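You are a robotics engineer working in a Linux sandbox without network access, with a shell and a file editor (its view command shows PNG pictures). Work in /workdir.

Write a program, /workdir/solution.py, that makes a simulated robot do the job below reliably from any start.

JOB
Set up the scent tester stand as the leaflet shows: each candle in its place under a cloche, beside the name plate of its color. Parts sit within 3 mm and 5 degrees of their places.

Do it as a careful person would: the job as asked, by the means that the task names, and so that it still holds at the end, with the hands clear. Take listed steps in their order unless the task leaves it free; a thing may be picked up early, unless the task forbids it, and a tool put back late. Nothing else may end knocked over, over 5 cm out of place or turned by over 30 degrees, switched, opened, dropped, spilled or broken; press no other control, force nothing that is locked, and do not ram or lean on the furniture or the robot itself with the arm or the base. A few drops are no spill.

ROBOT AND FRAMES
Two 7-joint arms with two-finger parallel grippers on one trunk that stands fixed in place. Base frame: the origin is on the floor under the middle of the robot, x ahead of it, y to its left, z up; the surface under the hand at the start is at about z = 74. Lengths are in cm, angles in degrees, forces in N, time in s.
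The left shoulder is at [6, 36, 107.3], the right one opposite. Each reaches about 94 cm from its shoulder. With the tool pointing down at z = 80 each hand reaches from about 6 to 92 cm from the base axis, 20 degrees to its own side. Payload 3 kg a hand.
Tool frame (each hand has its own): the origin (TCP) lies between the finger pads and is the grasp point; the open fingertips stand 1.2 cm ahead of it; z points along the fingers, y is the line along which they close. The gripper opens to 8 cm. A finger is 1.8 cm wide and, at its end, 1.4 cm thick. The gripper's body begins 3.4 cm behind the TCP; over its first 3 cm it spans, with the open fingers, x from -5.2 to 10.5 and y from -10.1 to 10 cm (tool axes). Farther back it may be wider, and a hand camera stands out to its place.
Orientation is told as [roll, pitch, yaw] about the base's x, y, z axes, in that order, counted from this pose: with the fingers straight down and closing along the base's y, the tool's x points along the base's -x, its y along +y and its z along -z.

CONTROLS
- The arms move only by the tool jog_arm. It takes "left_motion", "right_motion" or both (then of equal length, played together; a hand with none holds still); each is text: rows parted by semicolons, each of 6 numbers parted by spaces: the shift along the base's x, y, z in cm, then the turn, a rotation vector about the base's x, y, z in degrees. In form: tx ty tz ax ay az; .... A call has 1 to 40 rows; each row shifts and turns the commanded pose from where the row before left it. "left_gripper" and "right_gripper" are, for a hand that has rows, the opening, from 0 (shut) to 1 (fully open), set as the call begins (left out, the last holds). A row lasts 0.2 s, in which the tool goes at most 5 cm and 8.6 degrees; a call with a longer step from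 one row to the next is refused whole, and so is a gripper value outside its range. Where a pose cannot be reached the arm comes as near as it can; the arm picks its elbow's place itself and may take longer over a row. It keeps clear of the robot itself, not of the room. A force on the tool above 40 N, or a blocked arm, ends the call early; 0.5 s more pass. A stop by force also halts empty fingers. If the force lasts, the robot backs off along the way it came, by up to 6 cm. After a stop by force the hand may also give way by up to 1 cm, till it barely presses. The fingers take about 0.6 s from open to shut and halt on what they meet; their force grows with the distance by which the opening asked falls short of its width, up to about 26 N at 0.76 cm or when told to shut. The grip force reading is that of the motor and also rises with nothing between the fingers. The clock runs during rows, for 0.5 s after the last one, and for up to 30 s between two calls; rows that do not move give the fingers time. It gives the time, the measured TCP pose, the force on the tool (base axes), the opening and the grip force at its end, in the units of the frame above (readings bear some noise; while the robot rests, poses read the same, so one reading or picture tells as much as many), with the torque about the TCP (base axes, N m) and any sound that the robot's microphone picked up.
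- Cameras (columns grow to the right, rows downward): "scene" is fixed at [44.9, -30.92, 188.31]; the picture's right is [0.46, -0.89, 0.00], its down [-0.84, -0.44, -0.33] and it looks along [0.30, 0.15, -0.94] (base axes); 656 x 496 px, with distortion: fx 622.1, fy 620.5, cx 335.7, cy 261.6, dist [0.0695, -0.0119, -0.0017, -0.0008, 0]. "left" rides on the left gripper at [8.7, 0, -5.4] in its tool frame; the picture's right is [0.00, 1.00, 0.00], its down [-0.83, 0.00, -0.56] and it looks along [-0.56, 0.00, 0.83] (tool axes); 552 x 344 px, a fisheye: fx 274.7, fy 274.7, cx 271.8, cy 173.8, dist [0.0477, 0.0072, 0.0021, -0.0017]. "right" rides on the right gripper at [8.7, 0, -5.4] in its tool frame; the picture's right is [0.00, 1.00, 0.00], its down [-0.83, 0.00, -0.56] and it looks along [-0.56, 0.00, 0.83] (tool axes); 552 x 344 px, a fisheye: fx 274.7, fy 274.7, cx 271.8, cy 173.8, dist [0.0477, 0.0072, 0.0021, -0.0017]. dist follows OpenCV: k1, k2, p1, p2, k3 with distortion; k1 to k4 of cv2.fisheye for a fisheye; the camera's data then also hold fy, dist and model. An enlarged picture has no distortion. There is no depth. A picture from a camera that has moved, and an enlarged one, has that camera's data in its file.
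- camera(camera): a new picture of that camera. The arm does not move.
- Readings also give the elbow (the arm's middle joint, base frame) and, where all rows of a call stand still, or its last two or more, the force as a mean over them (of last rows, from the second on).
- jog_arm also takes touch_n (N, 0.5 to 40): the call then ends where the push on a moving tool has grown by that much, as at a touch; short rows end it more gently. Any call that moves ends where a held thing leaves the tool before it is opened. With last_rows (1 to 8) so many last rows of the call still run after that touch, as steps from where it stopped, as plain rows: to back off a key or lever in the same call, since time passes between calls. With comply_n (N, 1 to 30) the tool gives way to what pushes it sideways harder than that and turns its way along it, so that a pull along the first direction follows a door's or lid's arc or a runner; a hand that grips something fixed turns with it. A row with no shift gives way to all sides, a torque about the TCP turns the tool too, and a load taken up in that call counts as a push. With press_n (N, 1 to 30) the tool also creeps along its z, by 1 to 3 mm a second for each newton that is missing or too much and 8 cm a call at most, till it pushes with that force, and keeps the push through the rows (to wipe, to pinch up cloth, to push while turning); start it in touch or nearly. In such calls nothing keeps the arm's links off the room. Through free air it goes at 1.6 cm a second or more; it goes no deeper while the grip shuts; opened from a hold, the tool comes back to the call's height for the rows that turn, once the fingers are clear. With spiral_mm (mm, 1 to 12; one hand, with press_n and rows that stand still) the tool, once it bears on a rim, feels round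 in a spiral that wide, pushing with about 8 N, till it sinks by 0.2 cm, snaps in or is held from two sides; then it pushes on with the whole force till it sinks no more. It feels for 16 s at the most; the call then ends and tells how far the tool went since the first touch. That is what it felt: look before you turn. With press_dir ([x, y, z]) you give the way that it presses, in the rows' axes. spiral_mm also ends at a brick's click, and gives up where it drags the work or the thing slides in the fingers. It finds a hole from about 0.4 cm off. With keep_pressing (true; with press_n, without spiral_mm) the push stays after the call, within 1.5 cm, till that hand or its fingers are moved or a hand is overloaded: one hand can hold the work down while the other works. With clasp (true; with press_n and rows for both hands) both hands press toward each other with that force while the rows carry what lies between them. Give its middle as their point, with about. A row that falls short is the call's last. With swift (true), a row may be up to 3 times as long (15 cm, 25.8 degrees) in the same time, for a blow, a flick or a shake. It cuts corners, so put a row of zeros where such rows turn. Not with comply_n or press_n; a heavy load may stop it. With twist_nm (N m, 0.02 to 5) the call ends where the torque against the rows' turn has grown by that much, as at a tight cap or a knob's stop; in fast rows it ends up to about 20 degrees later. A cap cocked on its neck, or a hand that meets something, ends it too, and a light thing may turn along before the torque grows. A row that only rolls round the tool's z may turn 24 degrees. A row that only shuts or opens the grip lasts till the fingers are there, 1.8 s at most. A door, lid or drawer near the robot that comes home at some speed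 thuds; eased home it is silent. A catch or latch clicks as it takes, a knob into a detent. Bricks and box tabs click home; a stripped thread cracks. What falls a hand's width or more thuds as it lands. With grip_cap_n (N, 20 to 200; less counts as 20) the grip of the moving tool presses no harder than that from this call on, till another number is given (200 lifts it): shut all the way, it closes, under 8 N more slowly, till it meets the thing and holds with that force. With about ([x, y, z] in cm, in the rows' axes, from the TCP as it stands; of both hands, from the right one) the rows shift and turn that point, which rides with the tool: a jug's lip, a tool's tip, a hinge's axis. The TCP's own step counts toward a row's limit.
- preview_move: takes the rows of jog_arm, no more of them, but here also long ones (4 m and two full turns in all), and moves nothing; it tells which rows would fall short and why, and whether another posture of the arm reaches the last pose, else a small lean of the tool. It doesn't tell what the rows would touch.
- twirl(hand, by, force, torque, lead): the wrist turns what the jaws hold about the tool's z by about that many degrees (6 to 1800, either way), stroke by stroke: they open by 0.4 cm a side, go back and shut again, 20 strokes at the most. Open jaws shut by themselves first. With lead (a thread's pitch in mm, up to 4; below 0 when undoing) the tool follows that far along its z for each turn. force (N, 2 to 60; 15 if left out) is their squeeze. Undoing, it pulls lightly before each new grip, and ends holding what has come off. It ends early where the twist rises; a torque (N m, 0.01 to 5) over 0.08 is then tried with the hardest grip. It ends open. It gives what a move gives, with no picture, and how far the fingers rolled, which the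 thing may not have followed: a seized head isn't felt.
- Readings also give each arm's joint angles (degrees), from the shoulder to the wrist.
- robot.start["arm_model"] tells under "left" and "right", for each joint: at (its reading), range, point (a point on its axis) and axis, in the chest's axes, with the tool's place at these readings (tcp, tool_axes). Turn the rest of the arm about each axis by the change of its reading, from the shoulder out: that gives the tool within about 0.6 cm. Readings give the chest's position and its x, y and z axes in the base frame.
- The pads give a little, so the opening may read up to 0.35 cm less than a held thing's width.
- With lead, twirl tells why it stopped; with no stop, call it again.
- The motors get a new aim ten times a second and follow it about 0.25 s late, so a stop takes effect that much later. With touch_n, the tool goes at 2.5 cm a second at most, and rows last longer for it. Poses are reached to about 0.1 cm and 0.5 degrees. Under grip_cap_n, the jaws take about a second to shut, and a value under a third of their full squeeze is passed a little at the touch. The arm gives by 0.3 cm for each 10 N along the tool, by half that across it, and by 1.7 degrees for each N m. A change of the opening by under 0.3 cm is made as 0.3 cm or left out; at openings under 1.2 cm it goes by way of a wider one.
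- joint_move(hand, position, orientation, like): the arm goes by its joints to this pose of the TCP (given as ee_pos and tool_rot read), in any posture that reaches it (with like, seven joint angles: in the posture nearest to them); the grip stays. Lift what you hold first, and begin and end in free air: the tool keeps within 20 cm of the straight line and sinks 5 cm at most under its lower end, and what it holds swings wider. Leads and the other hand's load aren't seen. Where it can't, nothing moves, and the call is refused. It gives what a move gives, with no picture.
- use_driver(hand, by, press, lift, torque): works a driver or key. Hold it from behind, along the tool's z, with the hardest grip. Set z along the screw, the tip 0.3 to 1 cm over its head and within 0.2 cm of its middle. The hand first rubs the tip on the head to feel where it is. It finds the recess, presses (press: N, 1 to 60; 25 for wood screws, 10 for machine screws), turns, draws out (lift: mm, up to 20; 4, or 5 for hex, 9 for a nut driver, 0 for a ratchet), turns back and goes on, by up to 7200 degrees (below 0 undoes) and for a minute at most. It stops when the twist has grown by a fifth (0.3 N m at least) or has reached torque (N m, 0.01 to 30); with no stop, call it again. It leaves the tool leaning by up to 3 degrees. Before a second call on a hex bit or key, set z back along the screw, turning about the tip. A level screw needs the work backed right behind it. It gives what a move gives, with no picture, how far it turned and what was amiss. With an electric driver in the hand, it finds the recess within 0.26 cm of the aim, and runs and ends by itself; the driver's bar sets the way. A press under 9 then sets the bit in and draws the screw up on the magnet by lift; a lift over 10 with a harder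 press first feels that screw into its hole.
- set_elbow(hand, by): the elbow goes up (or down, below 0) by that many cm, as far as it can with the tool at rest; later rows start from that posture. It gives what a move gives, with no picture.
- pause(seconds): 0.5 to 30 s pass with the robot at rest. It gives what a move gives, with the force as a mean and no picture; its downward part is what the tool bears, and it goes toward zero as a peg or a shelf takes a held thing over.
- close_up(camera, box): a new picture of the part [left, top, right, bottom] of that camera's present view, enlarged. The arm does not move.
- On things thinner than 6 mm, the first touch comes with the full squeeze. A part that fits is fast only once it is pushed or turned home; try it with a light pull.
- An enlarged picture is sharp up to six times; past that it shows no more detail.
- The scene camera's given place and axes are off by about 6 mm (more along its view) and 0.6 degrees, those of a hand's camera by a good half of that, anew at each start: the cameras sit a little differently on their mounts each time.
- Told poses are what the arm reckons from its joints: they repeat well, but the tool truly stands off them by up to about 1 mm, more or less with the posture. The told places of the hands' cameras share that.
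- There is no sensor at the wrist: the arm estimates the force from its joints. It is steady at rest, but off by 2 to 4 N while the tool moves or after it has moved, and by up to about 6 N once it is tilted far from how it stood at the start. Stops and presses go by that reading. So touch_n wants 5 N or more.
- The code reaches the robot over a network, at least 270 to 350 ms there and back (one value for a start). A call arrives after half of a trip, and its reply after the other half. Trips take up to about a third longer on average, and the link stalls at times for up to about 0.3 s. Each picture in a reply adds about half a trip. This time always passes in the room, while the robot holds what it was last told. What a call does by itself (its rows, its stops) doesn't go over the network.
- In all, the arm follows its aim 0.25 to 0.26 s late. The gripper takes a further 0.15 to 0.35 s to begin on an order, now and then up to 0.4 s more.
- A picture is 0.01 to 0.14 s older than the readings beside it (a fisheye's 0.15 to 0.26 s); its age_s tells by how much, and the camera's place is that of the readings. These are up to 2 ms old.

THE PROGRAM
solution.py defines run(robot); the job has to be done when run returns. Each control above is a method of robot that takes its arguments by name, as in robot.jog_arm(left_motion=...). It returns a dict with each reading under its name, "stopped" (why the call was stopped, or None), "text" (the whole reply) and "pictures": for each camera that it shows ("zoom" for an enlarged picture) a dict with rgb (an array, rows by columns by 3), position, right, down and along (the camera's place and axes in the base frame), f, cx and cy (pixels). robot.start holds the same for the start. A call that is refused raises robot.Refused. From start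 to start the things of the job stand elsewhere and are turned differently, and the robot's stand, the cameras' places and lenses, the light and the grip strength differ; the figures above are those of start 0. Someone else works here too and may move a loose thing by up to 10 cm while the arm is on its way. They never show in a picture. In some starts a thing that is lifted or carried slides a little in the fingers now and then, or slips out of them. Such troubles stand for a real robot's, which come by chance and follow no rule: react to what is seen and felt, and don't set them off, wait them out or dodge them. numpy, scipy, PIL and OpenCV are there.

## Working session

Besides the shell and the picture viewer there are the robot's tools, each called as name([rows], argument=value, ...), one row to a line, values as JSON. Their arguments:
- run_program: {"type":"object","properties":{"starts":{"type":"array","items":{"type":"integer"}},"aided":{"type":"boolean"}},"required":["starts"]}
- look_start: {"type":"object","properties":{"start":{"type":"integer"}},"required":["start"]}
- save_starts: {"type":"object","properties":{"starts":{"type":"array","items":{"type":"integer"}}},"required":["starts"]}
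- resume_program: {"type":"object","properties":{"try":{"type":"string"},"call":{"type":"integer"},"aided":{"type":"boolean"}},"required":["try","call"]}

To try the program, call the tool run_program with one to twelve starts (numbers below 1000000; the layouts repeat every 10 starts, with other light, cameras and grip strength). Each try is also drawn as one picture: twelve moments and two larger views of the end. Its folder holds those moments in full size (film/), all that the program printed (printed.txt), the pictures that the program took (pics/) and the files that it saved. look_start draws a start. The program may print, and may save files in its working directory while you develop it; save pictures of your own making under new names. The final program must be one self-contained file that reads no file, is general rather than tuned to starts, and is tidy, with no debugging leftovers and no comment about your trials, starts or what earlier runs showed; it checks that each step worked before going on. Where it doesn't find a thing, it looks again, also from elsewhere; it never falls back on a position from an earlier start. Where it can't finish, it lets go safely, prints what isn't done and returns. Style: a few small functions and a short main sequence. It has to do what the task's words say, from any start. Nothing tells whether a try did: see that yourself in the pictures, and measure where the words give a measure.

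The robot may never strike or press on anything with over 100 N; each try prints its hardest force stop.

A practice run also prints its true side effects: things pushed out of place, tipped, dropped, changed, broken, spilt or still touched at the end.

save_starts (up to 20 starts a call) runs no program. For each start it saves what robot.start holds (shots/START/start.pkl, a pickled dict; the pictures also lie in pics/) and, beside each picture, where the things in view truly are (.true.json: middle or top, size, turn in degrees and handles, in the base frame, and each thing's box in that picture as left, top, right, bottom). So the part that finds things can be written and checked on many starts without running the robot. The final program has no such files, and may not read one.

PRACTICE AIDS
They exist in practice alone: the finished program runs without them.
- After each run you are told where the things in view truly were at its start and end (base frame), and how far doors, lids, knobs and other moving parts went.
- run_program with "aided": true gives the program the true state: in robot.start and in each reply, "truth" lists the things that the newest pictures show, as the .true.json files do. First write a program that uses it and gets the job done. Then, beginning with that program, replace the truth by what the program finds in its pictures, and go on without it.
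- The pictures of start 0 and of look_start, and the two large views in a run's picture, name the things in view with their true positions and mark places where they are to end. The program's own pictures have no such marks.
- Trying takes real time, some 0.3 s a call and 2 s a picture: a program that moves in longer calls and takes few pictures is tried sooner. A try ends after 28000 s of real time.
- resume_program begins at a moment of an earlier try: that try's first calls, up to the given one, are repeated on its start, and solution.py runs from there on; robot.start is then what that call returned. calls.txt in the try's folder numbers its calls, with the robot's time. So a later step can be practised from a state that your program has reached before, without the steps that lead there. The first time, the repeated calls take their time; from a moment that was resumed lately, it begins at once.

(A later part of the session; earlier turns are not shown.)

```bash
cd /workdir; cat src/g_job.py; cat devlog.py build.py
```

```text
# ---------------------------------------------------------------- handling

ENTRY = {"side": 1.1, "tier": 1.4, "header": 3.1, "plate": 0.8, "candle": 0.6, "cloche": 2.5, "cup": 1.0}  # depth of seat
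PUSH = {"side": 12, "tier": 12, "header": 12}  # force that ends a descent, if not the gentle one
GENTLE = 8


def near(part, goal, beside, off=0.3):
    """Whether all of a part's foot is no more than so far beside, and so far above or below, where it belongs."""
    foot = part.shape.pieces[part.shape.pieces[:, 0, 2] == 0, 0]
    miss = apply(part.T, foot) - apply(goal, foot)
    return norm(miss[:, :2]).max() < beside and np.abs(miss[:, 2]).max() < off


def holds(bench, plan):
    return max(plan.hold.width - 0.5, 0.08) < bench.gap(plan.hand) < plan.hold.width + 0.4


def check_held(bench, part, plan, supports=()):
    """Finds where the part now sits in the fingers."""
    pivot = 2 if plan.hold is PINCH else 1 if supports and not part.round else 0.15  # else it is hard to see
    spread = (CLAMPED if plan.hold.width < 1 else HELD) * [1, 1, 1, 1, pivot, 1]
    if not holds(bench, plan):
        raise Trouble(f"the {part.name} is not in the fingers")
    bench.measure(part, plan.hand, supports, spread, bench.tool(plan.hand))


def ease_out(bench, header, hand):
    """Raises the pinched header's far end, then its near end. It rights itself in the pads as it leaves the rack."""
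    tool, corner = bench.tool(hand), (13.5, 0, 1.1)
    poses = [header.T @ about(corner, "y", angle) @ inv(header.T) @ tool for angle in np.linspace(0, 9, 6)[1:]]
    for back, up in [(0, 0.4)] * 2 + [(0.15, 0.2)] * 4 + [(0.4, 0.8)] * 3:
        poses.append(shifted(poses[-1], header.T[:3, :3] @ [0, -back, up]))
    bench.follow(hand, poses)


def confirm(bench, part, view):
    """Makes sure that a part and its neighbours still stand where they did."""
    before = part.T
    if bench.refit(part, [view]) < SEEN or not near(part, before, 1):
        bench.put(part, before)
        raise Trouble(f"the {part.name} is not where it was")
    bench.review([view], part)
    if bench.lost:
        raise Trouble(f"the {bench.lost[0].name} is not where it was")


def pick(bench, part, plan, goal):
    """Looks at a part that is bound for a pose, takes it and lifts it."""
    hand = plan.hand
    confirm(bench, part, bench.visit(hand, above(part.T @ plan.start @ plan.grip, 12), gap=plan.gap,
                                     grip_cap_n=30 if part.kind in ("side", "tier") else 20))
    T, part.route = part.T @ plan.start @ plan.grip, [part.T, goal @ plan.end]
    touch = {} if plan.hold is PINCH else {"touch_n": GENTLE}
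    there = bench.glide(hand, above(T, 3.5), pace=1.5) and bench.glide(hand, above(T, -0.2 * lies(part.T)), pace=0.4, **touch)
    if not there and norm(between(bench.tool(hand), T)[:3]) > 0.4:
        raise Trouble(f"the fingers met something at the {part.name}")
    if bench.shut(hand) < max(plan.hold.width - 0.5, 0.08):
        raise Trouble(f"the fingers missed the {part.name}")
    if plan.hold is PINCH:
        ease_out(bench, part, hand)
    bench.glide(hand, above(bench.tool(hand), 2), above(bench.tool(hand), 6), pace=1)
    part.T = bench.tool(hand) @ inv(plan.grip)
    bench.load = (part, plan, part.route[plan.hold is PINCH])
    check_held(bench, part, plan)


def carry(bench, part, hand, goal, far=False, **options):
    """Moves a hand so that its part comes to a pose."""
    grip = inv(part.T) @ bench.tool(hand)
    try:
        return bench.travel(hand, drawn_in(hand, goal @ grip), part) if far else bench.glide(hand, goal @ grip, **options)
    finally:
        part.T = bench.tool(hand) @ inv(grip)


def release(bench, plan):
    bench.set_gap(plan.hand, plan.gap)
    bench.load, tool = None, bench.tool(plan.hand)
    clear = above(tool, 3) if tool[2, 2] < -0.6 else tool @ pose(-4 * UP)
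    bench.glide(plan.hand, clear, above(clear, 7), pace=1)


def set_down(bench, part, plan, place):
    """Stands the held part at a place; one that is held by its end comes down on its other end first."""
    hand, goal = plan.hand, place @ about((13.5, 0, 0), "y", -3 * (plan.hold is PINCH))
    carry(bench, part, hand, above(goal, 5), far=True)
    check_held(bench, part, plan)
    carry(bench, part, hand, above(goal, 1.5), pace=1)
    carry(bench, part, hand, above(goal, -0.6), pace=0.15, touch_n=GENTLE)
    release(bench, plan)
    part.T = place


def insert(bench, part, plan, seat, supports):
    """Brings the held part over its seat, lines it up by both cameras, lowers it and lets go once it is home."""
    hand, entry = plan.hand, ENTRY[part.kind]
    located = not (part.clear or plan.hold.drop)  # by its seat, once it is down

    def goal(height=0.0):
        return above(seat() @ plan.end, height)

    carry(bench, part, hand, goal(entry + 2.5), far=True)
    tool = goal() @ inv(part.T) @ bench.tool(hand)
    tools = [tool, bench.tool(hand), above(tool, 10)]
    bench.travel(OTHER[hand], bench.viewpoint(OTHER[hand], part, goal(entry / 2), tools), gap=8)
    for _ in range(4):
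        for _ in range(4):
            check_held(bench, part, plan, supports)
            if near(part, goal(entry + 0.5), 0.2, 0.35):
                break
            carry(bench, part, hand, goal(entry + 0.5), pace=0.5, touch_n=GENTLE)
        carry(bench, part, hand, goal(entry + 0.3), pace=0.2)
        carry(bench, part, hand, goal(plan.hold.drop or -0.3), pace=0.2, touch_n=PUSH.get(part.kind, GENTLE))
        check_held(bench, part, plan, supports)
        if near(part, goal(plan.hold.drop), 0.45 if located else 0.2, min(entry * 0.6, 0.45)):
            break
        carry(bench, part, hand, above(part.T, entry + 0.5), pace=0.5)
    else:
        bench.lost.append(bench.stand[0])
        raise Trouble(f"the {part.name} does not go home")
    release(bench, plan)
    part.T = seat()
    bench.measure(part, hand, supports, LOOSE if part.clear else PLACED)
    if not near(part, seat(), 0.25 if part.clear else 0.3):
        raise Trouble(f"the {part.name} does not sit right")


def let_go(bench):
    """Stands what a hand still holds at a safe place, and takes both hands out of the way."""
    if bench.load and holds(bench, bench.load[1]):
        part, plan, place = bench.load
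        carry(bench, part, plan.hand, above(part.T, 4), pace=1)
        bench.go_home(OTHER[plan.hand])
        try:
            set_down(bench, part, plan, place)
        except Trouble:
            bench.glide(plan.hand, above(bench.tool(plan.hand), -6), pace=0.3, touch_n=GENTLE)
    bench.load = None
    for hand in HANDS:
        if bench.gap(hand) < 7.5 and bench.readings[f"{hand}_gripper_force"] > 5:
            bench.set_gap(hand, bench.gap(hand) + 0.8)
    for hand in sorted(HANDS, key=lambda hand: -bench.tool(hand)[2, 3]):
        bench.go_home(hand)


def persist(bench, part, step):
    """Repeats a step till it says that it is done; after trouble the part is looked for anew."""
    for _ in range(7):
        try:
            if bench.lost:
                let_go(bench)
            for other in list(dict.fromkeys(bench.lost)):
                bench.find_again(other)
            bench.lost = []
            if step():
                return
        except Trouble as trouble:
            print(f"Trying again: {trouble}.")
            bench.lost.append(part)
    raise Stuck(f"the {part.name} could not be moved")


def ways_to_take(bench, part):
    """The ways to take a part; loose things that leave the hand no room are moved first."""
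    if not takes(bench, part, part.T):
        loose = [other for other in bench.parts if other.round and other is not part and other not in bench.stand]
        for plan in takes(bench, part, part.T, loose)[:1]:
            T = part.T @ plan.start @ plan.grip
            for other in loose:
                if strain(plan.hand, T, plan.gap, Solids([other])) == np.inf:
                    put_aside(bench, other, keep_off=[bench.part(plan.hand, above(T, height)) for height in (0, -4, -8)])
    return takes(bench, part, part.T)


def put_aside(bench, part, places=(), keep_off=(), then=None):
    """Moves a part to one of some places or to a free one; if asked, to one from where it can go on to a pose."""
    def step():
        ways = ways_to_take(bench, part)
        for place in [*places, *free_places(bench, part, resting(part.kind, part.T), keep_off)]:
            plan = plan_move(bench, part, ways, place)
            if plan and (then is None or plan_move(bench, part, takes(bench, part, place), then)):
                pick(bench, part, plan, place)
                set_down(bench, part, plan, place @ plan.end)
                if lies(part.route[0]):
                    bench.lost.append(part)  # it settles as it is let go
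                return True
        raise Trouble(f"there is no way to move the {part.name}")
    persist(bench, part, step)


def install(bench, part, seat, supports):
    """Puts a part in its seat, which is a function of the supports as they stand."""
    def step():
        if not part.round and any(near(part, seat() @ turn, 0.3) for turn in turns(part)):
            return True
        if part.round and lies(part.T):
            places = free_places(bench, part, np.eye(4))[:5]
            return put_aside(bench, part, places, then=places[0])
        plan = plan_move(bench, part, ways_to_take(bench, part), seat())
        if plan is None:
            return put_aside(bench, part, then=seat())
        pick(bench, part, plan, seat())
        insert(bench, part, plan, seat, supports)
        return True
    persist(bench, part, step)
    bench.stand.append(part)
    return part


def slide_base(bench, base):
    """Clears the way and draws the base, by its round well, square to the robot and near enough for both arms."""
    def sweep(y):
        near, square = flat(66.8, y, bench.table, yaw_of(base.T)), flat(66.8, y, bench.table, -90)
        return [moved(A, between(A, B) * share) for A, B in ((base.T, near), (near, square))
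                for share in np.linspace(0, 1, int(norm(between(A, B)) / 0.8) + 2)[1:]]

    def in_way(poses):
        swept = Solids([Part("base", T) for T in poses])
        return [p for p in bench.around(base)[1:] if swept.distance(p.points()).min() < (1 if p.round else 0.4)]

    def step():
        poses = min((sweep(base.T[1, 3] + dy) for dy in (0, -1, 1, -2, 2, -3)),
                    key=lambda poses: sum(1 if p.round else 99 for p in in_way(poses)))
        for part in in_way(poses):
            put_aside(bench, part, keep_off=[Part("base", T) for T in [base.T, *poses[::4], poses[-1]]])
        solids, passed = Solids(bench.around(base)), (base.T, poses[len(poses) // 2], poses[-1])
        hooks = [(hand, aimed(WELL + [0, 0, 1.8], yaw)) for hand in HANDS for yaw in range(0, 360, 30)]
        hand, hook = min(hooks, key=lambda h: sum(strain(h[0], T @ h[1], 1, solids) for T in passed))
        confirm(bench, base, bench.visit(hand, above(base.T @ hook, 15), gap=0, grip_cap_n=200))
        if not (bench.glide(hand, above(base.T @ hook, 3)) and bench.glide(hand, base.T @ hook, pace=0.2, touch_n=GENTLE)):
            raise Trouble("the fingers missed the base's well")
        bench.set_gap(hand, 2)
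        bench.follow(hand, [T @ hook for T in sweep(poses[-1][1, 3])])
        base.T = bench.tool(hand) @ inv(hook)
        base.T = flat(*base.T[:2, 3], bench.table, yaw_of(base.T))
        bench.set_gap(hand, 0)
        bench.glide(hand, above(bench.tool(hand), 4), pace=1)
        if bench.refit(base, [bench.visit(hand, viewing(base.T[:3, 3], 0, 0, 30), gap=8)], reach=2) < SEEN:
            raise Trouble("the base did not follow")
        return near(base, poses[-1], 1)
    persist(bench, base, step)


# ---------------------------------------------------------------- the job


def on(support, place):
    return lambda: support.T @ pose(place)


def across(sides, place):
    """A seat that spans the same place on the left and on the right side."""
    def seat():
        left, right = (apply(side.T, place) for side in sides)
        return flat(*(left + right) / 2, np.degrees(np.arctan2(*(right - left)[1::-1])))
    return seat


def assemble(bench):
    bench.survey()
    base, header = bench.stand[0], bench.kit("header")[0]
    slide_base(bench, base)
    put_aside(bench, header, [base.T @ pose(LEDGE)])  # once the sides stand, the arm can't get at the header's rack
    sides = [install(bench, side, on(base, GROOVE * [x, 1, 1]), [base])
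             for x, side in zip((-1, 1), sorted(bench.kit("side"), key=lambda part: -part.T[1, 3]))]
    lower, upper = (install(bench, tier, across(sides, step), [base, *sides]) for tier, step in zip(bench.kit("tier"), STEPS))
    install(bench, header, across(sides, NOTCH), [upper, *sides])
    places = {"green": (lower, 1), "purple": (lower, -1), "pink": (upper, 1), "yellow": (upper, -1)}
    for kind, place in (("plate", SLOT), ("candle", DISH)):
        for colour, (tier, x) in places.items():
            install(bench, bench.kit(kind, colour)[0], on(tier, place * [x, 1, 1]), [base, tier])
    for tier, x in places.values():
        cloche = min(bench.kit("cloche"), key=lambda part: norm(part.T[:3, 3] - base.T[:3, 3]))
        install(bench, cloche, on(tier, (DISH[0] * x, 0, 1.2)), [base, tier])
    install(bench, bench.kit("cup")[0], on(base, WELL), [base, lower])


def run(robot):
    bench = Bench(robot)
    try:
        assemble(bench)
        print("The stand is set up.")
    except (Trouble, Stuck, robot.Refused) as trouble:
        print(f"Not finished: {trouble}. In place: {', '.join(part.name for part in bench.stand) or 'nothing'}.")
    with suppress(Trouble, robot.Refused):
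        let_go(bench)


# ======================= DEV ONLY
import pickle as _pk, time as _tm, base64 as _b64, traceback as _tb
np.set_printoptions(precision=2, suppress=True, linewidth=200)
_print = print; _LOG = open('log.txt', 'w', buffering=1)
def print(*a):
    _print(*a, file=_LOG)
    if _D.loud and not str(a[0]).startswith((' ', 'add', 'plan', '===', 'table', 'checkp')): _print(*a)
class _D: loud = True; n = 0; truth = []; ck = []; fits = []; depth = 0; step = 0; bench = None
def _tp(T): return np.r_[T[:3, 3], Rotation.from_matrix(T[:3, :3]).as_euler('xyz', degrees=True)]
class _Robot:
    def __init__(s, r):
        s.r = r; s.start = r.start; s.Refused = r.Refused
        if _RESUME:
            _D.n = _RESUME[-1]['n']; a, b = s.camera(camera='left'), s.camera(camera='right')
            s.start = {**r.start, **b, 'pictures': {**a['pictures'], **b['pictures']}}
    def __getattr__(s, k):
        def f(**a):
            out = getattr(s.r, k)(**a); _D.n += 1
            for p in out.get('pictures', {}).values(): p['call'] = _D.n
            if out.get('truth'): _D.truth = out['truth']
            if k == 'jog_arm' and _D.verbose:
                h = 'left' if 'left_motion' in a else 'right'
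                if a.get('touch_n') or a.get(h + '_gripper') == 0: print(f'    #{_D.n} jog {h[0]}', out[h + '_ee_pos'], 'F', out[h + '_contact_force'], 'gap', out[h + '_finger_gap'], out[h + '_gripper_force'])
            if out.get('stopped'):
                h = 'left' if 'left_motion' in a else 'right'
                print(f'   #{_D.n} STOP', str(out['stopped'])[:90], out[h + '_ee_pos'], out[h + '_contact_force'])
            snd = [l for l in out.get('text', '').split('\n') if 'sound' in l.lower() or 'heard' in l.lower()]
            if snd: print(f'   #{_D.n} SOUND', snd)
            return out
        return f
def _vs_truth(part):
    things = _D.truth['things'] if isinstance(_D.truth, dict) else _D.truth
    key = {'side': 'stepped', 'header': 'header'}.get(part.kind, part.kind)
    ts = [t for t in things if key in t['name'] and (not part.colour or part.colour in t['name'])]
    if not ts: return ''
    c = apply(part.T, [0, 0, ts[0]['size'][2] / 2]); t = min(ts, key=lambda t: norm(c - t['centre']))
    if norm(c - t['centre']) > 15: return ''
    return f" dT={c - t['centre']} dyaw={0 if part.round else (yaw_of(part.T) - t['yaw'] + 90) % 180 - 90:.1f} tilt={t['tilt']}"
def _lite(p): return (p.kind, p.colour, p.T.copy(), p.shape.solids if p.kind == 'hand' else None)
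_fit = fit
def fit(freedoms, parts, views, others=(), reach=1.0):
    rec = dict(n=_D.n, parts=[_lite(p) for p in parts], others=[_lite(p) for p in others], reach=reach,
               views=[(v.hand, {k: x for k, x in v.lens.items() if k != 'rgb'}, v.T.copy(), [_lite(p) for p in v.screens]) for v in views],
               freedoms=[([('p', parts.index(t)) if t in parts else ('v', views.index(t)) for t in f[0] if t in parts or t in views], *[np.array(x) for x in f[1:]]) for f in freedoms])
    out = _fit(freedoms, parts, views, others, reach)
    rec.update(after=[p.T.copy() for p in parts], vafter=[v.T.copy() for v in views], share=[out[p] for p in parts]); _D.fits.append(rec)
    return out
def _wrap(owner, name, after=None, before=None):
    f = getattr(owner, name) if owner else globals()[name]
    def g(*a, **k):
        c = before(*a, **k) if before else None
        r = f(*a, **k)
        if after: after(r, c, *a, **k)
        return r
    setattr(owner, name, g) if owner else globals().__setitem__(name, g)
def _log_measure(r, T0, b, part, hand, *a, **k):
    print(f'  #{_D.n} f{len(_D.fits) - 1} measure {part.name} at {_tp(part.T)} moved {between(T0, part.T)} sh', ' '.join(f'{v:.2f}' for v in r.values()), f'gap {b.gap(hand)}' + _vs_truth(part))
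def _log_refit(r, T0, b, part, views, *a, **k):
    if len(views) < 3: print(f'  #{_D.n} f{len(_D.fits) - 1} refit {part.name} at {_tp(part.T)} moved {between(T0, part.T)[[0, 1, 5]]} sh {r:.2f}' + _vs_truth(part))
    else: _D.last = getattr(_D, 'last', []) + [round(float(r), 2)]
def _log_add(r, c, b, part, views):
    print(f'add {part.name} {_tp(part.T)} {_D.last} nv={len(views)}' + _vs_truth(part)); _D.last = []
def _log_plan(r, t0, b, part, ways, end, *a, **k):
    start = part.T
    if r: print(f'plan {part.name} ->{end[:3, 3]}', r and f'{r.hand} cost {r.cost:.2f} {tuple(round(float(x), 2) for x in r.hold[:7])} tool0 {bearing(start @ r.start @ r.grip)} tool1 {bearing(end @ r.end @ r.grip)}', f'{_tm.process_time() - t0:.1f}s')
def _log_error(r, c, part, goal, *a):
    if _D.verbose: print(f'      err {r} {between(goal, part.T)}')
_D.verbose = True
def _log_follow(r, c, b, hand, poses, *a, **k):
    if not r and not b.readings['stopped']: print(f'   #{_D.n} MISS {hand} {between(b.tool(hand), poses[-1])} to {bearing(poses[-1])} q {b.readings[hand + "_joint angles"]}', repr(b.readings.get('text', ''))[:300])
_wrap(Arms, 'follow', _log_follow)
_wrap(Bench, 'measure', _log_measure, lambda b, part, *a, **k: part.T.copy())
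_wrap(Bench, 'refit', _log_refit, lambda b, part, *a, **k: part.T.copy())
_wrap(Bench, 'add', _log_add)
_wrap(Bench, 'find_again', lambda r, c, b, part: (print(f'  #{_D.n} FOUND {part.name} {_tp(part.T)} {getattr(_D, "last", 0)}' + _vs_truth(part)), setattr(_D, 'last', [])))
_wrap(Bench, 'calibrate', lambda r, c, b, *a: print('table', round(b.table, 2), [_tp(m) for m in b.mount.values()]))
_wrap(None, 'plan_move', _log_plan, lambda *a, **k: _tm.process_time())
_wrap(None, 'near', _log_error)
_wrap(Bench, 'travel', lambda r, c, b, hand, T, *a, **k: print(f'     #{_D.n} q {hand[0]} {np.round(b.readings[hand + "_joint angles"])} at {bearing(T).round()}') if _D.verbose else None)
_wrap(Bench, 'unwind', lambda r, c, b, hand: print(f'  #{_D.n} UNWIND {hand} {c} -> {b.readings[hand + "_joint angles"]}'), lambda b, hand: b.readings[hand + "_joint angles"])
_wrap(Bench, 'viewpoint', lambda r, c, b, hand, part, place, *a: print(f'  view {part.name} {hand} eye {(apply(r, CAMERA) - place[:3, 3]).round()} {bearing(r).round()}'))
def _save():
    _pk.dump(dict(ck=_D.ck, fits=_D.fits), open('dev.pkl', 'wb'))
def _state(b): return dict(parts=[_lite(p)[:3] for p in b.parts], stand=[b.parts.index(p) for p in b.stand], mount=dict(b.mount), table=b.table, n=_D.n)
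def _top(owner, name):
    f = getattr(owner, name) if owner else globals()[name]
    def g(b, *a, **k):
        if _D.depth: return f(b, *a, **k)
        i = _D.step; _D.step += 1
        if _RESUME and i < len(_RESUME):
            if i == 0:
                s = _RESUME[-1]; b.parts = [Part(kd, T, c) for kd, c, T in s['parts']]; b.stand = [b.parts[0]]; b.mount = s['mount']; b.table = s['table']
            b.stand[:] = [b.parts[j] for j in _RESUME[i]['stand']]; _D.ck.append(_RESUME[i])
            return b.stand[-1]
        if i >= _STOP: raise SystemExit
        _D.depth += 1
        print(f'=== step {i} {name} {a[0].name if a else ""} call {_D.n} t={b.readings["t"]:.0f} cpu={_tm.process_time():.0f}')
        try: r = f(b, *a, **k)
        finally: _D.depth -= 1
        _D.ck.append(_state(b))
        return r
    setattr(owner, name, g) if owner else globals().__setitem__(name, g)
for _o, _n in ((Bench, 'survey'), (None, 'slide_base'), (None, 'put_aside'), (None, 'install')): _top(_o, _n)
_run = run
def run(robot):
    try: _run(_Robot(robot))
    except SystemExit: pass
    except Exception: print(_tb.format_exc()[-700:])
    finally: _save(); print('checkpoints', [c['n'] for c in _D.ck], f'cpu={_tm.process_time():.0f}')
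"""build.py [final] | [stop=N] [resume=RUNDIR:STEP]  (STEP = number of steps done)"""
import sys,glob,pickle,base64
a=dict(x.split('=') for x in sys.argv[1:] if '=' in x)
s=''.join(open(f).read() for f in sorted(glob.glob('/workdir/src/*.py')))
if 'final' not in sys.argv:
    s+=open('/workdir/devlog.py').read()+f"_STOP={a.get('stop',999)}\n"
    if 'resume' in a:
        r,k=a['resume'].split(':'); d=glob.glob(f'/workdir/runs/{r}*')[0]; ck=pickle.load(open(d+'/dev.pkl','rb'))['ck'][:int(k)]
        s+=f"_RESUME=_pk.loads(_b64.b64decode({base64.b64encode(pickle.dumps(ck))!r}))\n"; print(d,'call',ck[-1]['n'])
    else: s+="_RESUME=None\n"
    if 'extra' in a: s+=open(a['extra']).read()
open('/workdir/solution.py','w').write(s); compile(s,'s','exec')
```

```bash
cd /workdir; for d in runs/031* runs/032* runs/033* runs/034* runs/035*; do echo "## $d"; grep -A14 -m1 'put_aside header' $d/log.txt | grep -E 'plan header|refit header|jog r|STOP|MISS|q r|measure header|Trying' | head -7 | cut -c1-210; done
```

```text
## runs/031_start100
## runs/032_start201
plan header ->[57.13 -9.87 75.54] right cost 3.48 (0.0, 0.6, 12.2, 0.0, 2.2, 0.0, 0.0) tool0 [ 90.41 -21.23  77.98  21.73  -0.02 -90.09] tool1 [ 57.12 -22.07  78.94   0.01  -0.01 -90.08] 0.0s
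  #61 f41 refit header at [ 90.84  -8.82  74.6   -0.24   0.   -90.15] moved [ 0.49  0.21 -0.05] sh 0.69 dT=[-0.05  0.18 -0.  ] dyaw=-0.1 tilt=0
    #64 jog r [90.53, -21.03, 77.89] F [-5.1, 0.3, 1.1] gap 1.03 20.7
  #67 f43 measure header at [ 90.8   -9.08  85.45  21.27   3.54 -92.22] moved [ 0.59 -0.21 -1.51 -5.35  0.34 -2.1 ] sh 0.76 gap 0.6 dT=[-0.23  0.02  0.69] dyaw=1.8 tilt=21
  #70 f44 measure header at [ 57.32 -10.18  78.96   0.09  -6.53 -90.38] moved [ 0.06 -0.4  -0.9  -3.87  0.03 -0.05] sh 0.70 gap 0.6 dT=[ 0.11 -0.22 -0.16] dyaw=-0.4 tilt=7
    #72 jog r [57.04, -21.79, 79.21] F [0.1, -0.3, 2.6] gap 0.6 20.4
   #72 STOP stopped in row 17 (right hand): the force on the tool changed by as much as was asked; the [57.04, -21.79, 79.21] [0.1, -0.3, 2.6]
## runs/032_start204
plan header ->[ 57.4  -14.01  75.54] right cost 2.74 (0.0, 0.6, 12.2, 0.0, 2.2, 0.0, 0.0) tool0 [ 90.49 -26.29  77.99  19.24  -0.38 -90.31] tool1 [ 57.48 -26.21  78.94   0.04   0.02 -89.59] 0.0s
  #62 f43 refit header at [ 90.97 -13.87  74.53   0.24  -0.36 -90.24] moved [0.46 0.24 0.13] sh 0.68 dT=[ 0.06  0.14 -0.07] dyaw=-0.2 tilt=0
    #65 jog r [90.72, -26.01, 78.02] F [-10.5, 0.0, 3.2] gap 1.08 17.7
  #68 f46 measure header at [ 90.86 -14.03  85.37  19.08   1.99 -92.32] moved [ 0.59 -0.23 -1.52 -6.4   0.36 -2.2 ] sh 0.75 gap 0.59 dT=[-0.1   0.32  0.44] dyaw=0.7 tilt=19
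  #71 f47 measure header at [ 57.46 -14.12  79.45   0.18  -4.68 -89.76] moved [-0.01 -0.06 -0.37 -2.01 -0.01  0.04] sh 0.73 gap 0.59 dT=[0.06 0.47 0.04] dyaw=0.2 tilt=6
    #73 jog r [57.39, -26.19, 78.8] F [-0.6, 1.1, 2.5] gap 0.59 19.9
   #73 STOP stopped in row 22 (right hand): the force on the tool changed by as much as was asked; the [57.39, -26.19, 78.8] [-0.6, 1.1, 2.5]
## runs/032_start207
plan header ->[ 57.34 -18.9   75.51] right cost 2.98 (0.0, 0.6, 12.2, 0.0, 2.2, 0.0, 0.0) tool0 [ 91.04 -31.16  77.89  19.27  -0.09 -90.1 ] tool1 [ 57.25 -31.11  78.91   0.01   0.03 -90.43] 0.0s
  #48 f39 refit header at [ 90.74 -19.06  74.49  -0.65  -0.08 -89.75] moved [-0.21 -0.09  0.36] sh 0.61 dT=[-0.14 -0.06 -0.11] dyaw=0.2 tilt=0
    #51 jog r [90.65, -31.23, 77.75] F [-11.5, -1.5, 2.1] gap 0.99 18.3
  #54 f43 measure header at [ 90.3  -19.21  85.92  19.28   5.09 -90.7 ] moved [ 0.17 -0.14 -0.82 -3.71  0.13 -1.18] sh 0.70 gap 0.59 dT=[-0.16 -0.09  0.09] dyaw=0.3 tilt=20
  #57 f44 measure header at [ 57.49 -19.02  79.58  -0.18  -4.09 -90.96] moved [ 0.04 -0.09 -0.28 -1.2   0.03 -0.08] sh 0.73 gap 0.59 dT=[-0.   -0.15 -0.13] dyaw=0.0 tilt=4
    #59 jog r [57.31, -30.87, 78.87] F [-1.6, -0.3, 2.3] gap 0.59 17.6
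   #59 STOP stopped in row 19 (right hand): the force on the tool changed by as much as was asked; the [57.31, -30.87, 78.87] [-1.6, -0.3, 2.3]
## runs/032_start208
plan header ->[ 57.36 -19.01  75.55] right cost 3.04 (0.0, 0.6, 12.2, 0.0, 2.2, 0.0, 0.0) tool0 [ 91.11 -31.33  77.86  19.81   0.04 -90.05] tool1 [ 57.23 -31.21  78.95  -0.     0.01 -90.61] 0.0s
  #75 f46 refit header at [ 90.92 -19.29  74.49  -0.17   0.04 -90.34] moved [-0.12 -0.17 -0.3 ] sh 0.69 dT=[ 0.03 -0.29 -0.11] dyaw=-0.3 tilt=0
    #78 jog r [90.67, -31.47, 77.87] F [-11.4, -0.4, 0.5] gap 1.08 18.4
  #81 f49 measure header at [ 90.91 -19.61  85.27  19.95   2.28 -92.6 ] moved [ 0.59 -0.23 -1.57 -6.62  0.41 -2.37] sh 0.77 gap 0.59 dT=[-0.18 -0.16  0.63] dyaw=1.4 tilt=20
  #84 f50 measure header at [ 57.41 -19.13  79.32  -0.02  -5.56 -90.65] moved [ 0.01 -0.11 -0.55 -2.52  0.04  0.02] sh 0.76 gap 0.59 dT=[ 0.11 -0.    0.21] dyaw=0.4 tilt=8
    #86 jog r [57.18, -31.13, 78.9] F [-0.8, 0.3, 0.0] gap 0.59 21.1
   #86 STOP stopped in row 21 (right hand): the force on the tool changed by as much as was asked; the [57.18, -31.13, 78.9] [-0.8, 0.3, 0.0]
## runs/033_start210
plan header ->[ 57.2  -14.    75.52] right cost 3.47 (0.0, 0.6, 12.2, 0.0, 2.2, 0.0, 0.0) tool0 [ 91.02 -26.18  77.8   21.1   -0.13 -90.28] tool1 [ 57.2  -26.21  78.92  -0.02   0.03 -89.99] 0.0s
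  #48 f47 refit header at [ 90.96 -14.02  74.39   0.12  -0.13 -90.18] moved [-0.07 -0.03  0.12] sh 0.67 dT=[ 0.06 -0.02 -0.21] dyaw=-0.2 tilt=0
    #51 jog r [90.7, -26.27, 77.69] F [-11.5, 1.0, 0.5] gap 1.09 18.7
  #54 f49 measure header at [ 91.01 -14.36  84.77  20.59   1.45 -92.53] moved [ 0.67 -0.3  -1.85 -7.14  0.46 -2.6 ] sh 0.77 gap 0.59 dT=[-0.1   0.02  0.32] dyaw=0.5 tilt=21
  #57 f50 measure header at [ 57.29 -14.09  79.89   0.27  -2.52 -90.12] moved [-0.01 -0.04  0.04  0.29  0.04  0.04] sh 0.77 gap 0.59 dT=[ 0.08 -0.08  0.39] dyaw=-0.1 tilt=5
    #59 jog r [57.19, -25.95, 79.27] F [0.1, -0.4, 0.1] gap 0.59 17.8
   #59 STOP stopped in row 18 (right hand): the force on the tool changed by as much as was asked; the [57.19, -25.95, 79.27] [0.1, -0.4, 0.1]
## runs/033_start211
plan header ->[57.24 -9.97 75.48] right cost 4.60 (0.0, 0.6, 12.2, 0.0, 2.2, 0.0, 0.0) tool0 [ 91.01 -21.2   77.76  24.67   0.16 -89.98] tool1 [ 57.31 -22.17  78.88   0.03  -0.   -89.66] 0.0s
  #61 f48 refit header at [ 90.99  -8.94  74.42  -0.28   0.16 -90.28] moved [ 0.06  0.06 -0.33] sh 0.67 dT=[ 0.1   0.06 -0.18] dyaw=-0.3 tilt=0
    #64 jog r [90.71, -21.09, 77.78] F [-13.5, -1.6, 4.9] gap 1.29 16.8
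  #67 f50 measure header at [ 91.55  -9.65  84.56  24.26  -0.2  -94.33] moved [ 0.97 -0.63 -2.25 -9.49  0.7  -4.29] sh 0.73 gap 0.59 dT=[-0.29  0.02  0.56] dyaw=1.7 tilt=25
  #70 f51 measure header at [ 57.33 -10.1   79.57   0.18  -4.34 -89.61] moved [ 0.08 -0.1  -0.27 -1.3   0.01 -0.07] sh 0.74 gap 0.59 dT=[ 0.12 -0.03  0.46] dyaw=0.4 tilt=8
    #72 jog r [57.21, -21.76, 78.92] F [0.4, 0.3, 1.3] gap 0.59 18.8
   #72 STOP stopped in row 21 (right hand): the force on the tool changed by as much as was asked; the [57.21, -21.76, 78.92] [0.4, 0.3, 1.3]
## runs/033_start212
plan header ->[57.06 -9.26 75.55] right cost 4.56 (0.0, 0.6, 12.2, 0.0, 2.2, 0.0, 0.0) tool0 [ 91.   -21.15  77.87  24.86   0.08 -90.05] tool1 [ 56.96 -21.46  78.95   0.02   0.   -90.47] 0.0s
  #61 f49 refit header at [ 90.83  -8.83  74.51  -0.09   0.1  -90.24] moved [-0.12  0.11 -0.2 ] sh 0.71 dT=[-0.06  0.17 -0.09] dyaw=-0.2 tilt=0
    #64 jog r [90.52, -21.08, 77.79] F [-11.7, 0.9, 1.1] gap 1.19 18.0
  #67 f51 measure header at [ 92.39 -10.16  82.8   24.79  -7.12 -98.05] moved [  1.83  -1.25  -4.15 -16.28   1.31  -7.6 ] sh 0.76 gap 0.56 dT=[-0.02 -0.17 -0.13] dyaw=-2.1 tilt=25
  #70 f52 measure header at [ 57.14  -9.38  79.47  -0.05  -3.17 -90.47] moved [ 0.07 -0.11 -0.38 -0.26 -0.03  0.02] sh 0.74 gap 0.56 dT=[ 0.04 -0.16 -0.53] dyaw=-0.5 tilt=3
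    #72 jog r [56.87, -21.12, 80.8] F [0.7, 1.1, 1.6] gap 0.59 18.8
   #72 STOP stopped in row 13 (right hand): the force on the tool changed by as much as was asked; the [56.87, -21.12, 80.8] [0.7, 1.1, 1.6]
## runs/033_start213
plan header ->[ 57.23 -15.5   75.49] right cost 3.74 (0.0, 0.6, 12.2, 0.0, 2.2, 0.0, 0.0) tool0 [ 91.17 -26.26  77.73  21.7    0.29 -89.93] tool1 [ 57.17 -27.7   78.89  -0.03   0.03 -90.28] 0.0s
  #48 f47 refit header at [ 90.98 -14.29  74.41  -0.25   0.28 -90.01] moved [-0.09 -0.25 -0.14] sh 0.73 dT=[ 0.09 -0.31 -0.19] dyaw=-0.0 tilt=0
    #51 jog r [90.69, -26.47, 77.76] F [-14.7, -1.0, 5.2] gap 1.08 20.3
  #54 f51 measure header at [ 91.36 -14.8   84.33  21.49   0.08 -93.53] moved [ 0.94 -0.48 -2.42 -9.31  0.58 -3.69] sh 0.79 gap 0.6 dT=[-0.28 -0.15  0.97] dyaw=1.5 tilt=22
  #57 f52 measure header at [ 57.28 -15.94  78.78  -0.1   -7.56 -90.4 ] moved [ 0.02 -0.42 -1.02 -4.53  0.02  0.01] sh 0.74 gap 0.6 dT=[ 0.09 -0.33  0.06] dyaw=-0.4 tilt=8
    #59 jog r [57.13, -27.5, 79.33] F [1.3, -0.7, -0.4] gap 0.6 19.8
   #59 STOP stopped in row 17 (right hand): the force on the tool changed by as much as was asked; the [57.13, -27.5, 79.33] [1.3, -0.7, -0.4]
## runs/033_start215
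plan header ->[57.23 -8.96 75.55] right cost 4.48 (0.0, 0.6, 12.2, 0.0, 2.2, 0.0, 0.0) tool0 [ 91.04 -21.1   77.91  24.83  -0.43 -90.27] tool1 [ 57.12 -21.16  78.96  -0.02  -0.01 -90.52] 0.0s
  #48 f46 refit header at [ 91.04  -9.03  74.45  -0.12  -0.4  -90.3 ] moved [-0.03 -0.1   0.06] sh 0.65 dT=[ 0.14 -0.01 -0.15] dyaw=-0.3 tilt=0
    #51 jog r [90.6, -21.14, 77.77] F [-17.1, -1.5, 4.5] gap 1.2 22.6
  #54 f48 measure header at [ 91.11  -9.24  86.14  24.44   6.06 -91.49] moved [ 0.38 -0.24 -0.59 -2.13  0.2  -1.07] sh 0.72 gap 0.6 dT=[ 0.15 -0.04 -0.17] dyaw=-0.5 tilt=25
  #57 f49 measure header at [ 57.33  -9.07  80.1   -0.04  -1.97 -90.62] moved [ 0.05 -0.06  0.15  0.82  0.01 -0.02] sh 0.74 gap 0.6 dT=[ 0.13 -0.19  0.  ] dyaw=-0.6 tilt=2
    #59 jog r [56.89, -20.64, 79.04] F [-1.5, 1.1, -0.3] gap 0.6 22.2
   #59 STOP stopped in row 19 (right hand): the force on the tool changed by as much as was asked; the [56.89, -20.64, 79.04] [-1.5, 1.1, -0.3]
## runs/033_start216
plan header ->[57.21 -9.12 75.48] right cost 4.68 (0.0, 0.6, 12.2, 0.0, 2.2, 0.0, 0.0) tool0 [ 91.08 -21.23  77.72  24.89   0.33 -89.85] tool1 [ 57.23 -21.32  78.88   0.     0.02 -89.92] 0.0s
  #75 f56 refit header at [ 90.95  -9.15  74.41  -0.09   0.32 -90.17] moved [-0.03 -0.13 -0.39] sh 0.76 dT=[ 0.05 -0.16 -0.19] dyaw=-0.2 tilt=0
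    #78 jog r [90.81, -21.39, 77.87] F [-5.8, 0.6, 1.3] gap 1.43 5.6
   #78 STOP stopped in row 1 (right hand): the force on the tool passed its limit at 40 N (the reading [90.81, -21.39, 77.87] [-5.8, 0.6, 1.3]
Trying again: the header is not in the fingers.
plan header ->[57.21 -9.12 75.48] right cost 4.50 (0.0, 0.6, 12.2, 0.0, 2.2, 0.0, 0.0) tool0 [ 91.04 -21.25  77.83  25.16  -0.09 -90.02] tool1 [ 57.23 -21.32  78.88   0.     0.02 -89.92] 0.0s
## runs/033_start217
plan header ->[ 57.19 -18.95  75.56] right cost 3.13 (0.0, 0.6, 12.2, 0.0, 2.2, 0.0, 0.0) tool0 [ 91.03 -31.19  77.88  19.97  -0.06 -90.16] tool1 [ 57.02 -31.15  78.96   0.     0.01 -90.77] 0.0s
  #48 f46 refit header at [ 90.86 -19.02  74.48  -0.    -0.06 -90.08] moved [-0.14 -0.02  0.1 ] sh 0.59 dT=[-0.04 -0.01 -0.12] dyaw=-0.1 tilt=0
    #51 jog r [90.6, -31.22, 77.75] F [-11.2, -1.4, 0.3] gap 1.06 16.9
  #54 f50 measure header at [ 90.47 -19.08  86.38  19.78   6.59 -90.97] moved [ 0.17 -0.09 -0.44 -2.31  0.14 -0.86] sh 0.73 gap 0.61 dT=[-0.02  0.08  0.03] dyaw=0.0 tilt=20
  #57 f51 measure header at [ 57.26 -19.08  79.72  -0.11  -3.86 -90.98] moved [ 0.04 -0.07 -0.14 -0.99  0.02 -0.05] sh 0.72 gap 0.61 dT=[ 0.06 -0.03 -0.08] dyaw=0.0 tilt=4
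    #59 jog r [56.94, -30.93, 78.68] F [-0.6, -1.9, 1.2] gap 0.61 16.7
   #59 STOP stopped in row 19 (right hand): the force on the tool changed by as much as was asked; the [56.94, -30.93, 78.68] [-0.6, -1.9, 1.2]
## runs/033_start219
plan header ->[ 57.37 -14.66  75.5 ] right cost 4.02 (0.0, 0.6, 12.2, 0.0, 2.2, 0.0, 0.0) tool0 [ 91.2  -26.32  77.72  22.36   0.18 -90.02] tool1 [ 57.51 -26.86  78.9    0.01   0.02 -89.32] 0.0s
  #61 f50 refit header at [ 90.99 -14.33  74.38  -0.57   0.18 -90.12] moved [-0.12 -0.22 -0.13] sh 0.64 dT=[ 0.11 -0.34 -0.22] dyaw=-0.1 tilt=0
    #64 jog r [90.78, -26.54, 77.79] F [-14.5, 0.1, 3.7] gap 1.19 18.6
  #67 f53 measure header at [ 91.02 -14.41  85.85  22.18   4.72 -91.87] moved [ 0.33  0.   -0.9  -4.07  0.29 -1.64] sh 0.73 gap 0.6 dT=[-0.15 -0.26  0.37] dyaw=1.1 tilt=22
  #70 f54 measure header at [ 57.48 -14.7   79.76   0.15  -3.65 -89.65] moved [ 0.04 -0.04 -0.12 -1.05  0.02 -0.05] sh 0.73 gap 0.6 dT=[ 0.07 -0.15  0.35] dyaw=0.4 tilt=7
    #72 jog r [57.48, -26.75, 78.6] F [-1.7, -0.5, 0.4] gap 0.6 25.0
   #72 STOP stopped in row 21 (right hand): the force on the tool changed by as much as was asked; the [57.48, -26.75, 78.6] [-1.7, -0.5, 0.4]
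## runs/034_start100
## runs/034_start101
## runs/034_start103
## runs/034_start107
## runs/035_start220
plan header ->[ 56.62 -13.83  75.52] right cost 3.33 (0.0, 0.6, 12.2, 0.0, 2.2, 0.0, 0.0) tool0 [ 90.96 -26.2   77.86  20.85  -0.12 -90.29] tool1 [ 56.56 -26.03  78.92   0.06   0.01 -90.25] 0.0s
     #47 q r [ 12.  62. -10.  53.   8.  44.  94.] at [ 91. -26.  90.  21.  -0. -90.]
  #48 f47 refit header at [ 90.74 -13.85  74.45  -0.03  -0.1  -90.1 ] moved [-0.21  0.16  0.22] sh 0.67 dT=[-0.15  0.16 -0.15] dyaw=-0.1 tilt=0
    #51 jog r [90.51, -25.98, 77.69] F [-10.3, -1.5, 1.5] gap 1.01 18.5
   #52 STOP stopped in row 14 (right hand): the held thing left the tool; the commanded pose is now th [89.01, -26.36, 81.91] [-0.3, -1.8, -0.7]
Trying again: the header is not in the fingers.
     #55 q r [-26.   6.  -5. 110.   1.  64. -32.] at [ 56. -66. 108.   0.   0.   0.]
## runs/035_start221
plan header ->[ 56.57 -10.14  75.57] right cost 4.96 (0.0, 0.6, 12.2, 0.0, 2.2, 0.0, 0.0) tool0 [ 91.06 -21.28  77.79  25.1    0.02 -90.13] tool1 [ 56.7  -22.34  78.97   0.02   0.01 -89.37] 0.0s
     #60 q r [  9.  62.   3.  56. -11.  38. 106.] at [ 91. -21.  90.  25.   0. -90.]
  #61 f48 refit header at [ 90.85  -8.93  74.42  -0.81   0.04 -90.29] moved [-0.15  0.15 -0.16] sh 0.69 dT=[-0.02  0.07 -0.18] dyaw=-0.3 tilt=0
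    #64 jog r [90.59, -21.15, 77.83] F [-9.7, -1.7, 4.6] gap 1.15 20.6
   #65 STOP stopped in row 14 (right hand): the force on the tool passed its limit at 48 N (the readin [90.23, -20.97, 80.55] [7.1, 2.2, -1.2]
   #66 MISS right [ 0.36 -0.72  0.61  0.11 -0.49 -0.18] to [ 90.23 -20.97  86.55  23.8    9.16 -91.2 ] q [3.5, 63.0, 11.0, 59.7, -7.2, 33.3, 102.5] "t: 221.4\nleft_ee_pos: [55.99, 55.04, 107.94]\nleft_tool_rot:
Trying again: the header is not in the fingers.
## runs/035_start222
plan header ->[56.75 -9.44 75.53] right cost 4.60 (0.0, 0.6, 12.2, 0.0, 2.2, 0.0, 0.0) tool0 [ 90.95 -21.29  77.8   24.59   0.11 -90.06] tool1 [ 56.85 -21.64  78.93   0.02   0.   -89.52] 0.0s
     #105 q r [ 15.  62.  -8.  55.   3.  39. 100.] at [ 91. -21.  90.  25.   0. -90.]
  #106 f74 refit header at [ 90.77  -8.97  74.45  -0.33   0.13 -90.3 ] moved [-0.11  0.11 -0.26] sh 0.73 dT=[-0.11  0.02 -0.15] dyaw=-0.3 tilt=0
    #109 jog r [90.53, -21.16, 77.68] F [-10.3, -1.2, 0.3] gap 1.13 18.4
   #110 STOP stopped in row 14 (right hand): the force on the tool passed its limit at 60 N (the readin [90.13, -21.27, 80.88] [8.4, 2.4, -3.2]
  #112 f77 measure header at [ 91.79  -8.99  84.48  23.85   2.96 -92.44] moved [ 0.49 -0.22 -1.45 -6.43  0.37 -2.71] sh 0.40 gap 0.67 dT=[ 0.25 -0.96  5.88] dyaw=-2.4 tilt=18
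   #113 STOP stopped in row 5 (right hand): the held thing left the tool; the commanded pose is now the [89.93, -21.3, 92.8] [-1.2, 0.2, -1.6]
## runs/035_start223
plan header ->[ 56.63 -15.5   75.49] right cost 3.57 (0.0, 0.6, 12.2, 0.0, 2.2, 0.0, 0.0) tool0 [ 91.05 -26.26  77.71  21.31   0.2  -89.96] tool1 [ 56.56 -27.7   78.88   0.01   0.01 -90.31] 0.0s
     #47 q r [ 14.  63. -13.  53.  13.  44.  93.] at [ 91. -26.  90.  21.   0. -90.]
  #48 f47 refit header at [ 90.85 -14.13  74.37   0.34   0.21 -90.22] moved [-0.13 -0.08 -0.3 ] sh 0.67 dT=[-0.06 -0.14 -0.23] dyaw=-0.2 tilt=0
    #51 jog r [90.58, -26.33, 77.65] F [-6.2, 0.4, 1.9] gap 1.01 15.5
  #54 f51 measure header at [ 91.17 -14.83  84.15  20.85  -1.66 -94.36] moved [  0.83  -0.67  -2.52 -10.64   0.7   -3.93] sh 0.59 gap 0.6 dT=[-0.44 -0.41  0.9 ] dyaw=0.6 tilt=21
     #56 q r [ 15.  18.  -6. 135.  22.  28.  80.] at [ 57. -27.  84.   0.   8. -90.]
  #57 f52 measure header at [ 56.62 -14.8   79.88   0.23   0.53 -90.22] moved [-0.04  0.64  0.07  3.4  -0.04  0.11] sh 0.77 gap 0.6 dT=[-0.09  0.08  1.18] dyaw=-0.2 tilt=5
## runs/035_start224
plan header ->[ 56.7  -13.74  75.48] right cost 3.66 (0.0, 0.6, 12.2, 0.0, 2.2, 0.0, 0.0) tool0 [ 90.94 -26.16  77.74  21.11  -0.21 -90.21] tool1 [ 56.76 -25.94  78.88   0.01  -0.01 -89.74] 0.0s
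     #61 q r [ 13.  62. -12.  54.   9.  44.  94.] at [ 91. -26.  90.  21.  -0. -90.]
  #62 f51 refit header at [ 90.89 -14.03  74.31  -0.79  -0.19 -90.25] moved [-0.   -0.05 -0.  ] sh 0.62 dT=[ 0.02 -0.02 -0.29] dyaw=-0.3 tilt=0
    #65 jog r [90.68, -26.27, 77.68] F [-11.5, -1.4, 1.3] gap 1.12 16.9
  #68 f54 measure header at [ 91.12 -14.43  85.2   21.35   2.3  -92.92] moved [ 0.58 -0.37 -1.48 -6.39  0.44 -2.49] sh 0.72 gap 0.6 dT=[-0.12 -0.17  0.34] dyaw=1.1 tilt=21
     #70 q r [ 17.  18.  -5. 134.  12.  28.  91.] at [ 57. -26.  84.   0.   4. -90.]
  #71 f55 measure header at [ 56.77 -13.88  79.41  -0.12  -4.56 -89.77] moved [ 0.04 -0.11 -0.38 -1.49  0.01  0.01] sh 0.73 gap 0.6 dT=[ 0.07 -0.2   0.  ] dyaw=0.2 tilt=6
## runs/035_start225
plan header ->[56.66 -9.25 75.5 ] right cost 4.85 (0.0, 0.6, 12.2, 0.0, 2.2, 0.0, 0.0) tool0 [ 90.96 -21.43  77.79  24.7   -0.06 -90.18] tool1 [ 56.56 -21.45  78.9    0.02   0.01 -90.49] 0.0s
     #47 q r [ 19.  63. -16.  55.  12.  40.  97.] at [ 91. -21.  90.  25.  -0. -90.]
  #48 f46 refit header at [ 90.63  -8.96  74.4   -1.23  -0.03 -90.33] moved [-0.26  0.27 -0.13] sh 0.70 dT=[-0.23  0.04 -0.2 ] dyaw=-0.3 tilt=0
    #51 jog r [90.51, -21.14, 77.73] F [-0.8, -0.2, 1.6] gap 1.18 17.2
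   #52 STOP stopped in row 14 (right hand): the held thing left the tool; the commanded pose is now th [88.9, -21.55, 81.88] [-1.6, -1.4, -1.4]
Trying again: the header is not in the fingers.
     #55 q r [-20.   6. -11. 110.   2.  65. -32.] at [ 56. -66. 108.   0.   0.   0.]
## runs/035_start226
plan header ->[56.6  -8.93 75.5 ] right cost 4.77 (0.0, 0.6, 12.2, 0.0, 2.2, 0.0, 0.0) tool0 [ 90.97 -21.16  77.83  24.4   -0.12 -90.11] tool1 [ 56.41 -21.13  78.9    0.03   0.01 -90.89] 0.0s
     #74 q r [ 17.  63. -12.  54.   7.  40. 100.] at [ 91. -21.  90.  24.  -0. -90.]
  #75 f56 refit header at [ 90.85  -8.98  74.43  -1.6   -0.1  -90.03] moved [-0.02 -0.02  0.11] sh 0.69 dT=[ 0.02  0.02 -0.17] dyaw=-0.0 tilt=0
    #78 jog r [90.57, -21.19, 77.8] F [-16.0, -1.9, 3.3] gap 1.12 21.1
   #79 STOP stopped in row 14 (right hand): the force on the tool passed its limit at 46 N (the readin [90.2, -21.35, 80.71] [7.4, -4.6, 0.4]
   #80 MISS right [ 0.48 -1.35  0.82  0.01 -0.69 -0.61] to [ 90.2  -21.35  86.71  23.21   9.05 -91.23] q [12.7, 62.6, -3.7, 59.2, 12.7, 34.9, 93.4] "t: 262.3\nleft_ee_pos: [56.03, 55.09, 107.91]\nleft_tool_rot:
Trying again: the header is not in the fingers.
## runs/035_start227
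plan header ->[ 56.54 -18.9   75.55] right cost 3.43 (0.0, 0.6, 12.2, 0.0, 2.2, 0.0, 0.0) tool0 [ 91.02 -31.13  77.76  19.92   0.24 -89.96] tool1 [ 56.56 -31.1   78.95  -0.01   0.01 -89.93] 0.0s
     #47 q r [  9.  61. -10.  55.  10.  44.  90.] at [ 91. -31.  90.  20.   0. -90.]
  #48 f46 refit header at [ 90.7  -18.91  74.43  -1.06   0.24 -90.1 ] moved [-0.18  0.01 -0.18] sh 0.63 dT=[-0.16  0.08 -0.17] dyaw=-0.1 tilt=0
    #51 jog r [90.55, -31.08, 77.74] F [-10.2, 0.2, -0.2] gap 0.98 18.9
   #52 STOP stopped in row 14 (right hand): the force on the tool passed its limit at 42 N (the readin [90.14, -31.08, 80.33] [-0.4, -1.1, -1.8]
  #54 f49 measure header at [ 91.91 -18.89  82.31  19.4   -0.2  -92.41] moved [ 0.81 -0.41 -2.51 -8.9   0.43 -3.19] sh 0.79 gap 0.59 dT=[-0.25 -0.25  0.38] dyaw=-0.4 tilt=20
     #56 q r [  9.  16.  -4. 136.  17.  28.  81.] at [ 57. -31.  84.   0.   6. -90.]
## runs/035_start228
plan header ->[ 56.67 -19.02  75.48] right cost 3.46 (0.0, 0.6, 12.2, 0.0, 2.2, 0.0, 0.0) tool0 [ 91.04 -31.26  77.67  19.89   0.36 -89.84] tool1 [ 56.54 -31.22  78.88  -0.01  -0.01 -90.62] 0.0s
     #74 q r [ 0. 62.  6. 54. -7. 45. 96.] at [ 91. -31.  90.  20.   0. -90.]
  #75 f52 refit header at [ 90.84 -19.19  74.36  -1.05   0.36 -90.13] moved [-0.03 -0.15 -0.35] sh 0.71 dT=[-0.02 -0.21 -0.24] dyaw=-0.1 tilt=0
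    #78 jog r [90.56, -31.4, 77.58] F [-11.3, 0.8, 2.0] gap 0.97 20.8
   #79 STOP stopped in row 14 (right hand): the force on the tool passed its limit at 54 N (the readin [90.2, -31.15, 80.62] [11.8, 0.6, -2.8]
   #80 MISS right [ 0.33 -0.82  0.47  0.   -0.49 -0.18] to [ 90.2  -31.15  86.62  18.83   9.37 -91.04] q [-4.9, 62.4, 13.1, 58.7, -3.8, 41.0, 92.7] "t: 277.5\nleft_ee_pos: [56.11, 55.02, 108.05]\nleft_tool_rot:
  #81 f56 measure header at [ 90.03 -17.    86.86  19.54  19.2  -85.63] moved [-0.79  0.77  1.94 10.03 -0.58  3.5 ] sh 0.52 gap 0.95 dT=[-1.08  0.14  7.8 ] dyaw=6.4 tilt=19
## runs/035_start229
plan header ->[ 56.65 -14.62  75.42] right cost 4.06 (0.0, 0.6, 12.2, 0.0, 2.2, 0.0, 0.0) tool0 [ 91.09 -26.32  77.59  22.04   0.23 -89.99] tool1 [ 56.5  -26.82  78.81  -0.02   0.01 -90.68] 0.0s
     #60 q r [ 13.  62. -12.  55.  10.  42.  93.] at [ 91. -26.  90.  22.   0. -90.]
  #61 f50 refit header at [ 90.95 -14.32  74.26  -0.89   0.23 -90.11] moved [-0.02 -0.22 -0.17] sh 0.67 dT=[ 0.08 -0.33 -0.34] dyaw=-0.1 tilt=0
    #64 jog r [90.73, -26.46, 77.65] F [-12.0, 2.2, 3.0] gap 1.19 16.9
  #67 f53 measure header at [ 91.26 -14.49  85.12  21.43   2.9  -92.99] moved [ 0.61 -0.15 -1.47 -6.19  0.46 -2.46] sh 0.74 gap 0.59 dT=[-0.18 -0.16  0.55] dyaw=2.0 tilt=22
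     #69 q r [ 17.  18.  -6. 135.  12.  27.  91.] at [ 56. -27.  84.  -0.   4. -91.]
  #70 f54 measure header at [ 56.72 -14.75  79.21   0.27  -5.37 -90.72] moved [ 0.07 -0.08 -0.48 -2.19  0.05  0.04] sh 0.74 gap 0.59 dT=[ 0.12 -0.13  0.2 ] dyaw=0.3 tilt=9
```

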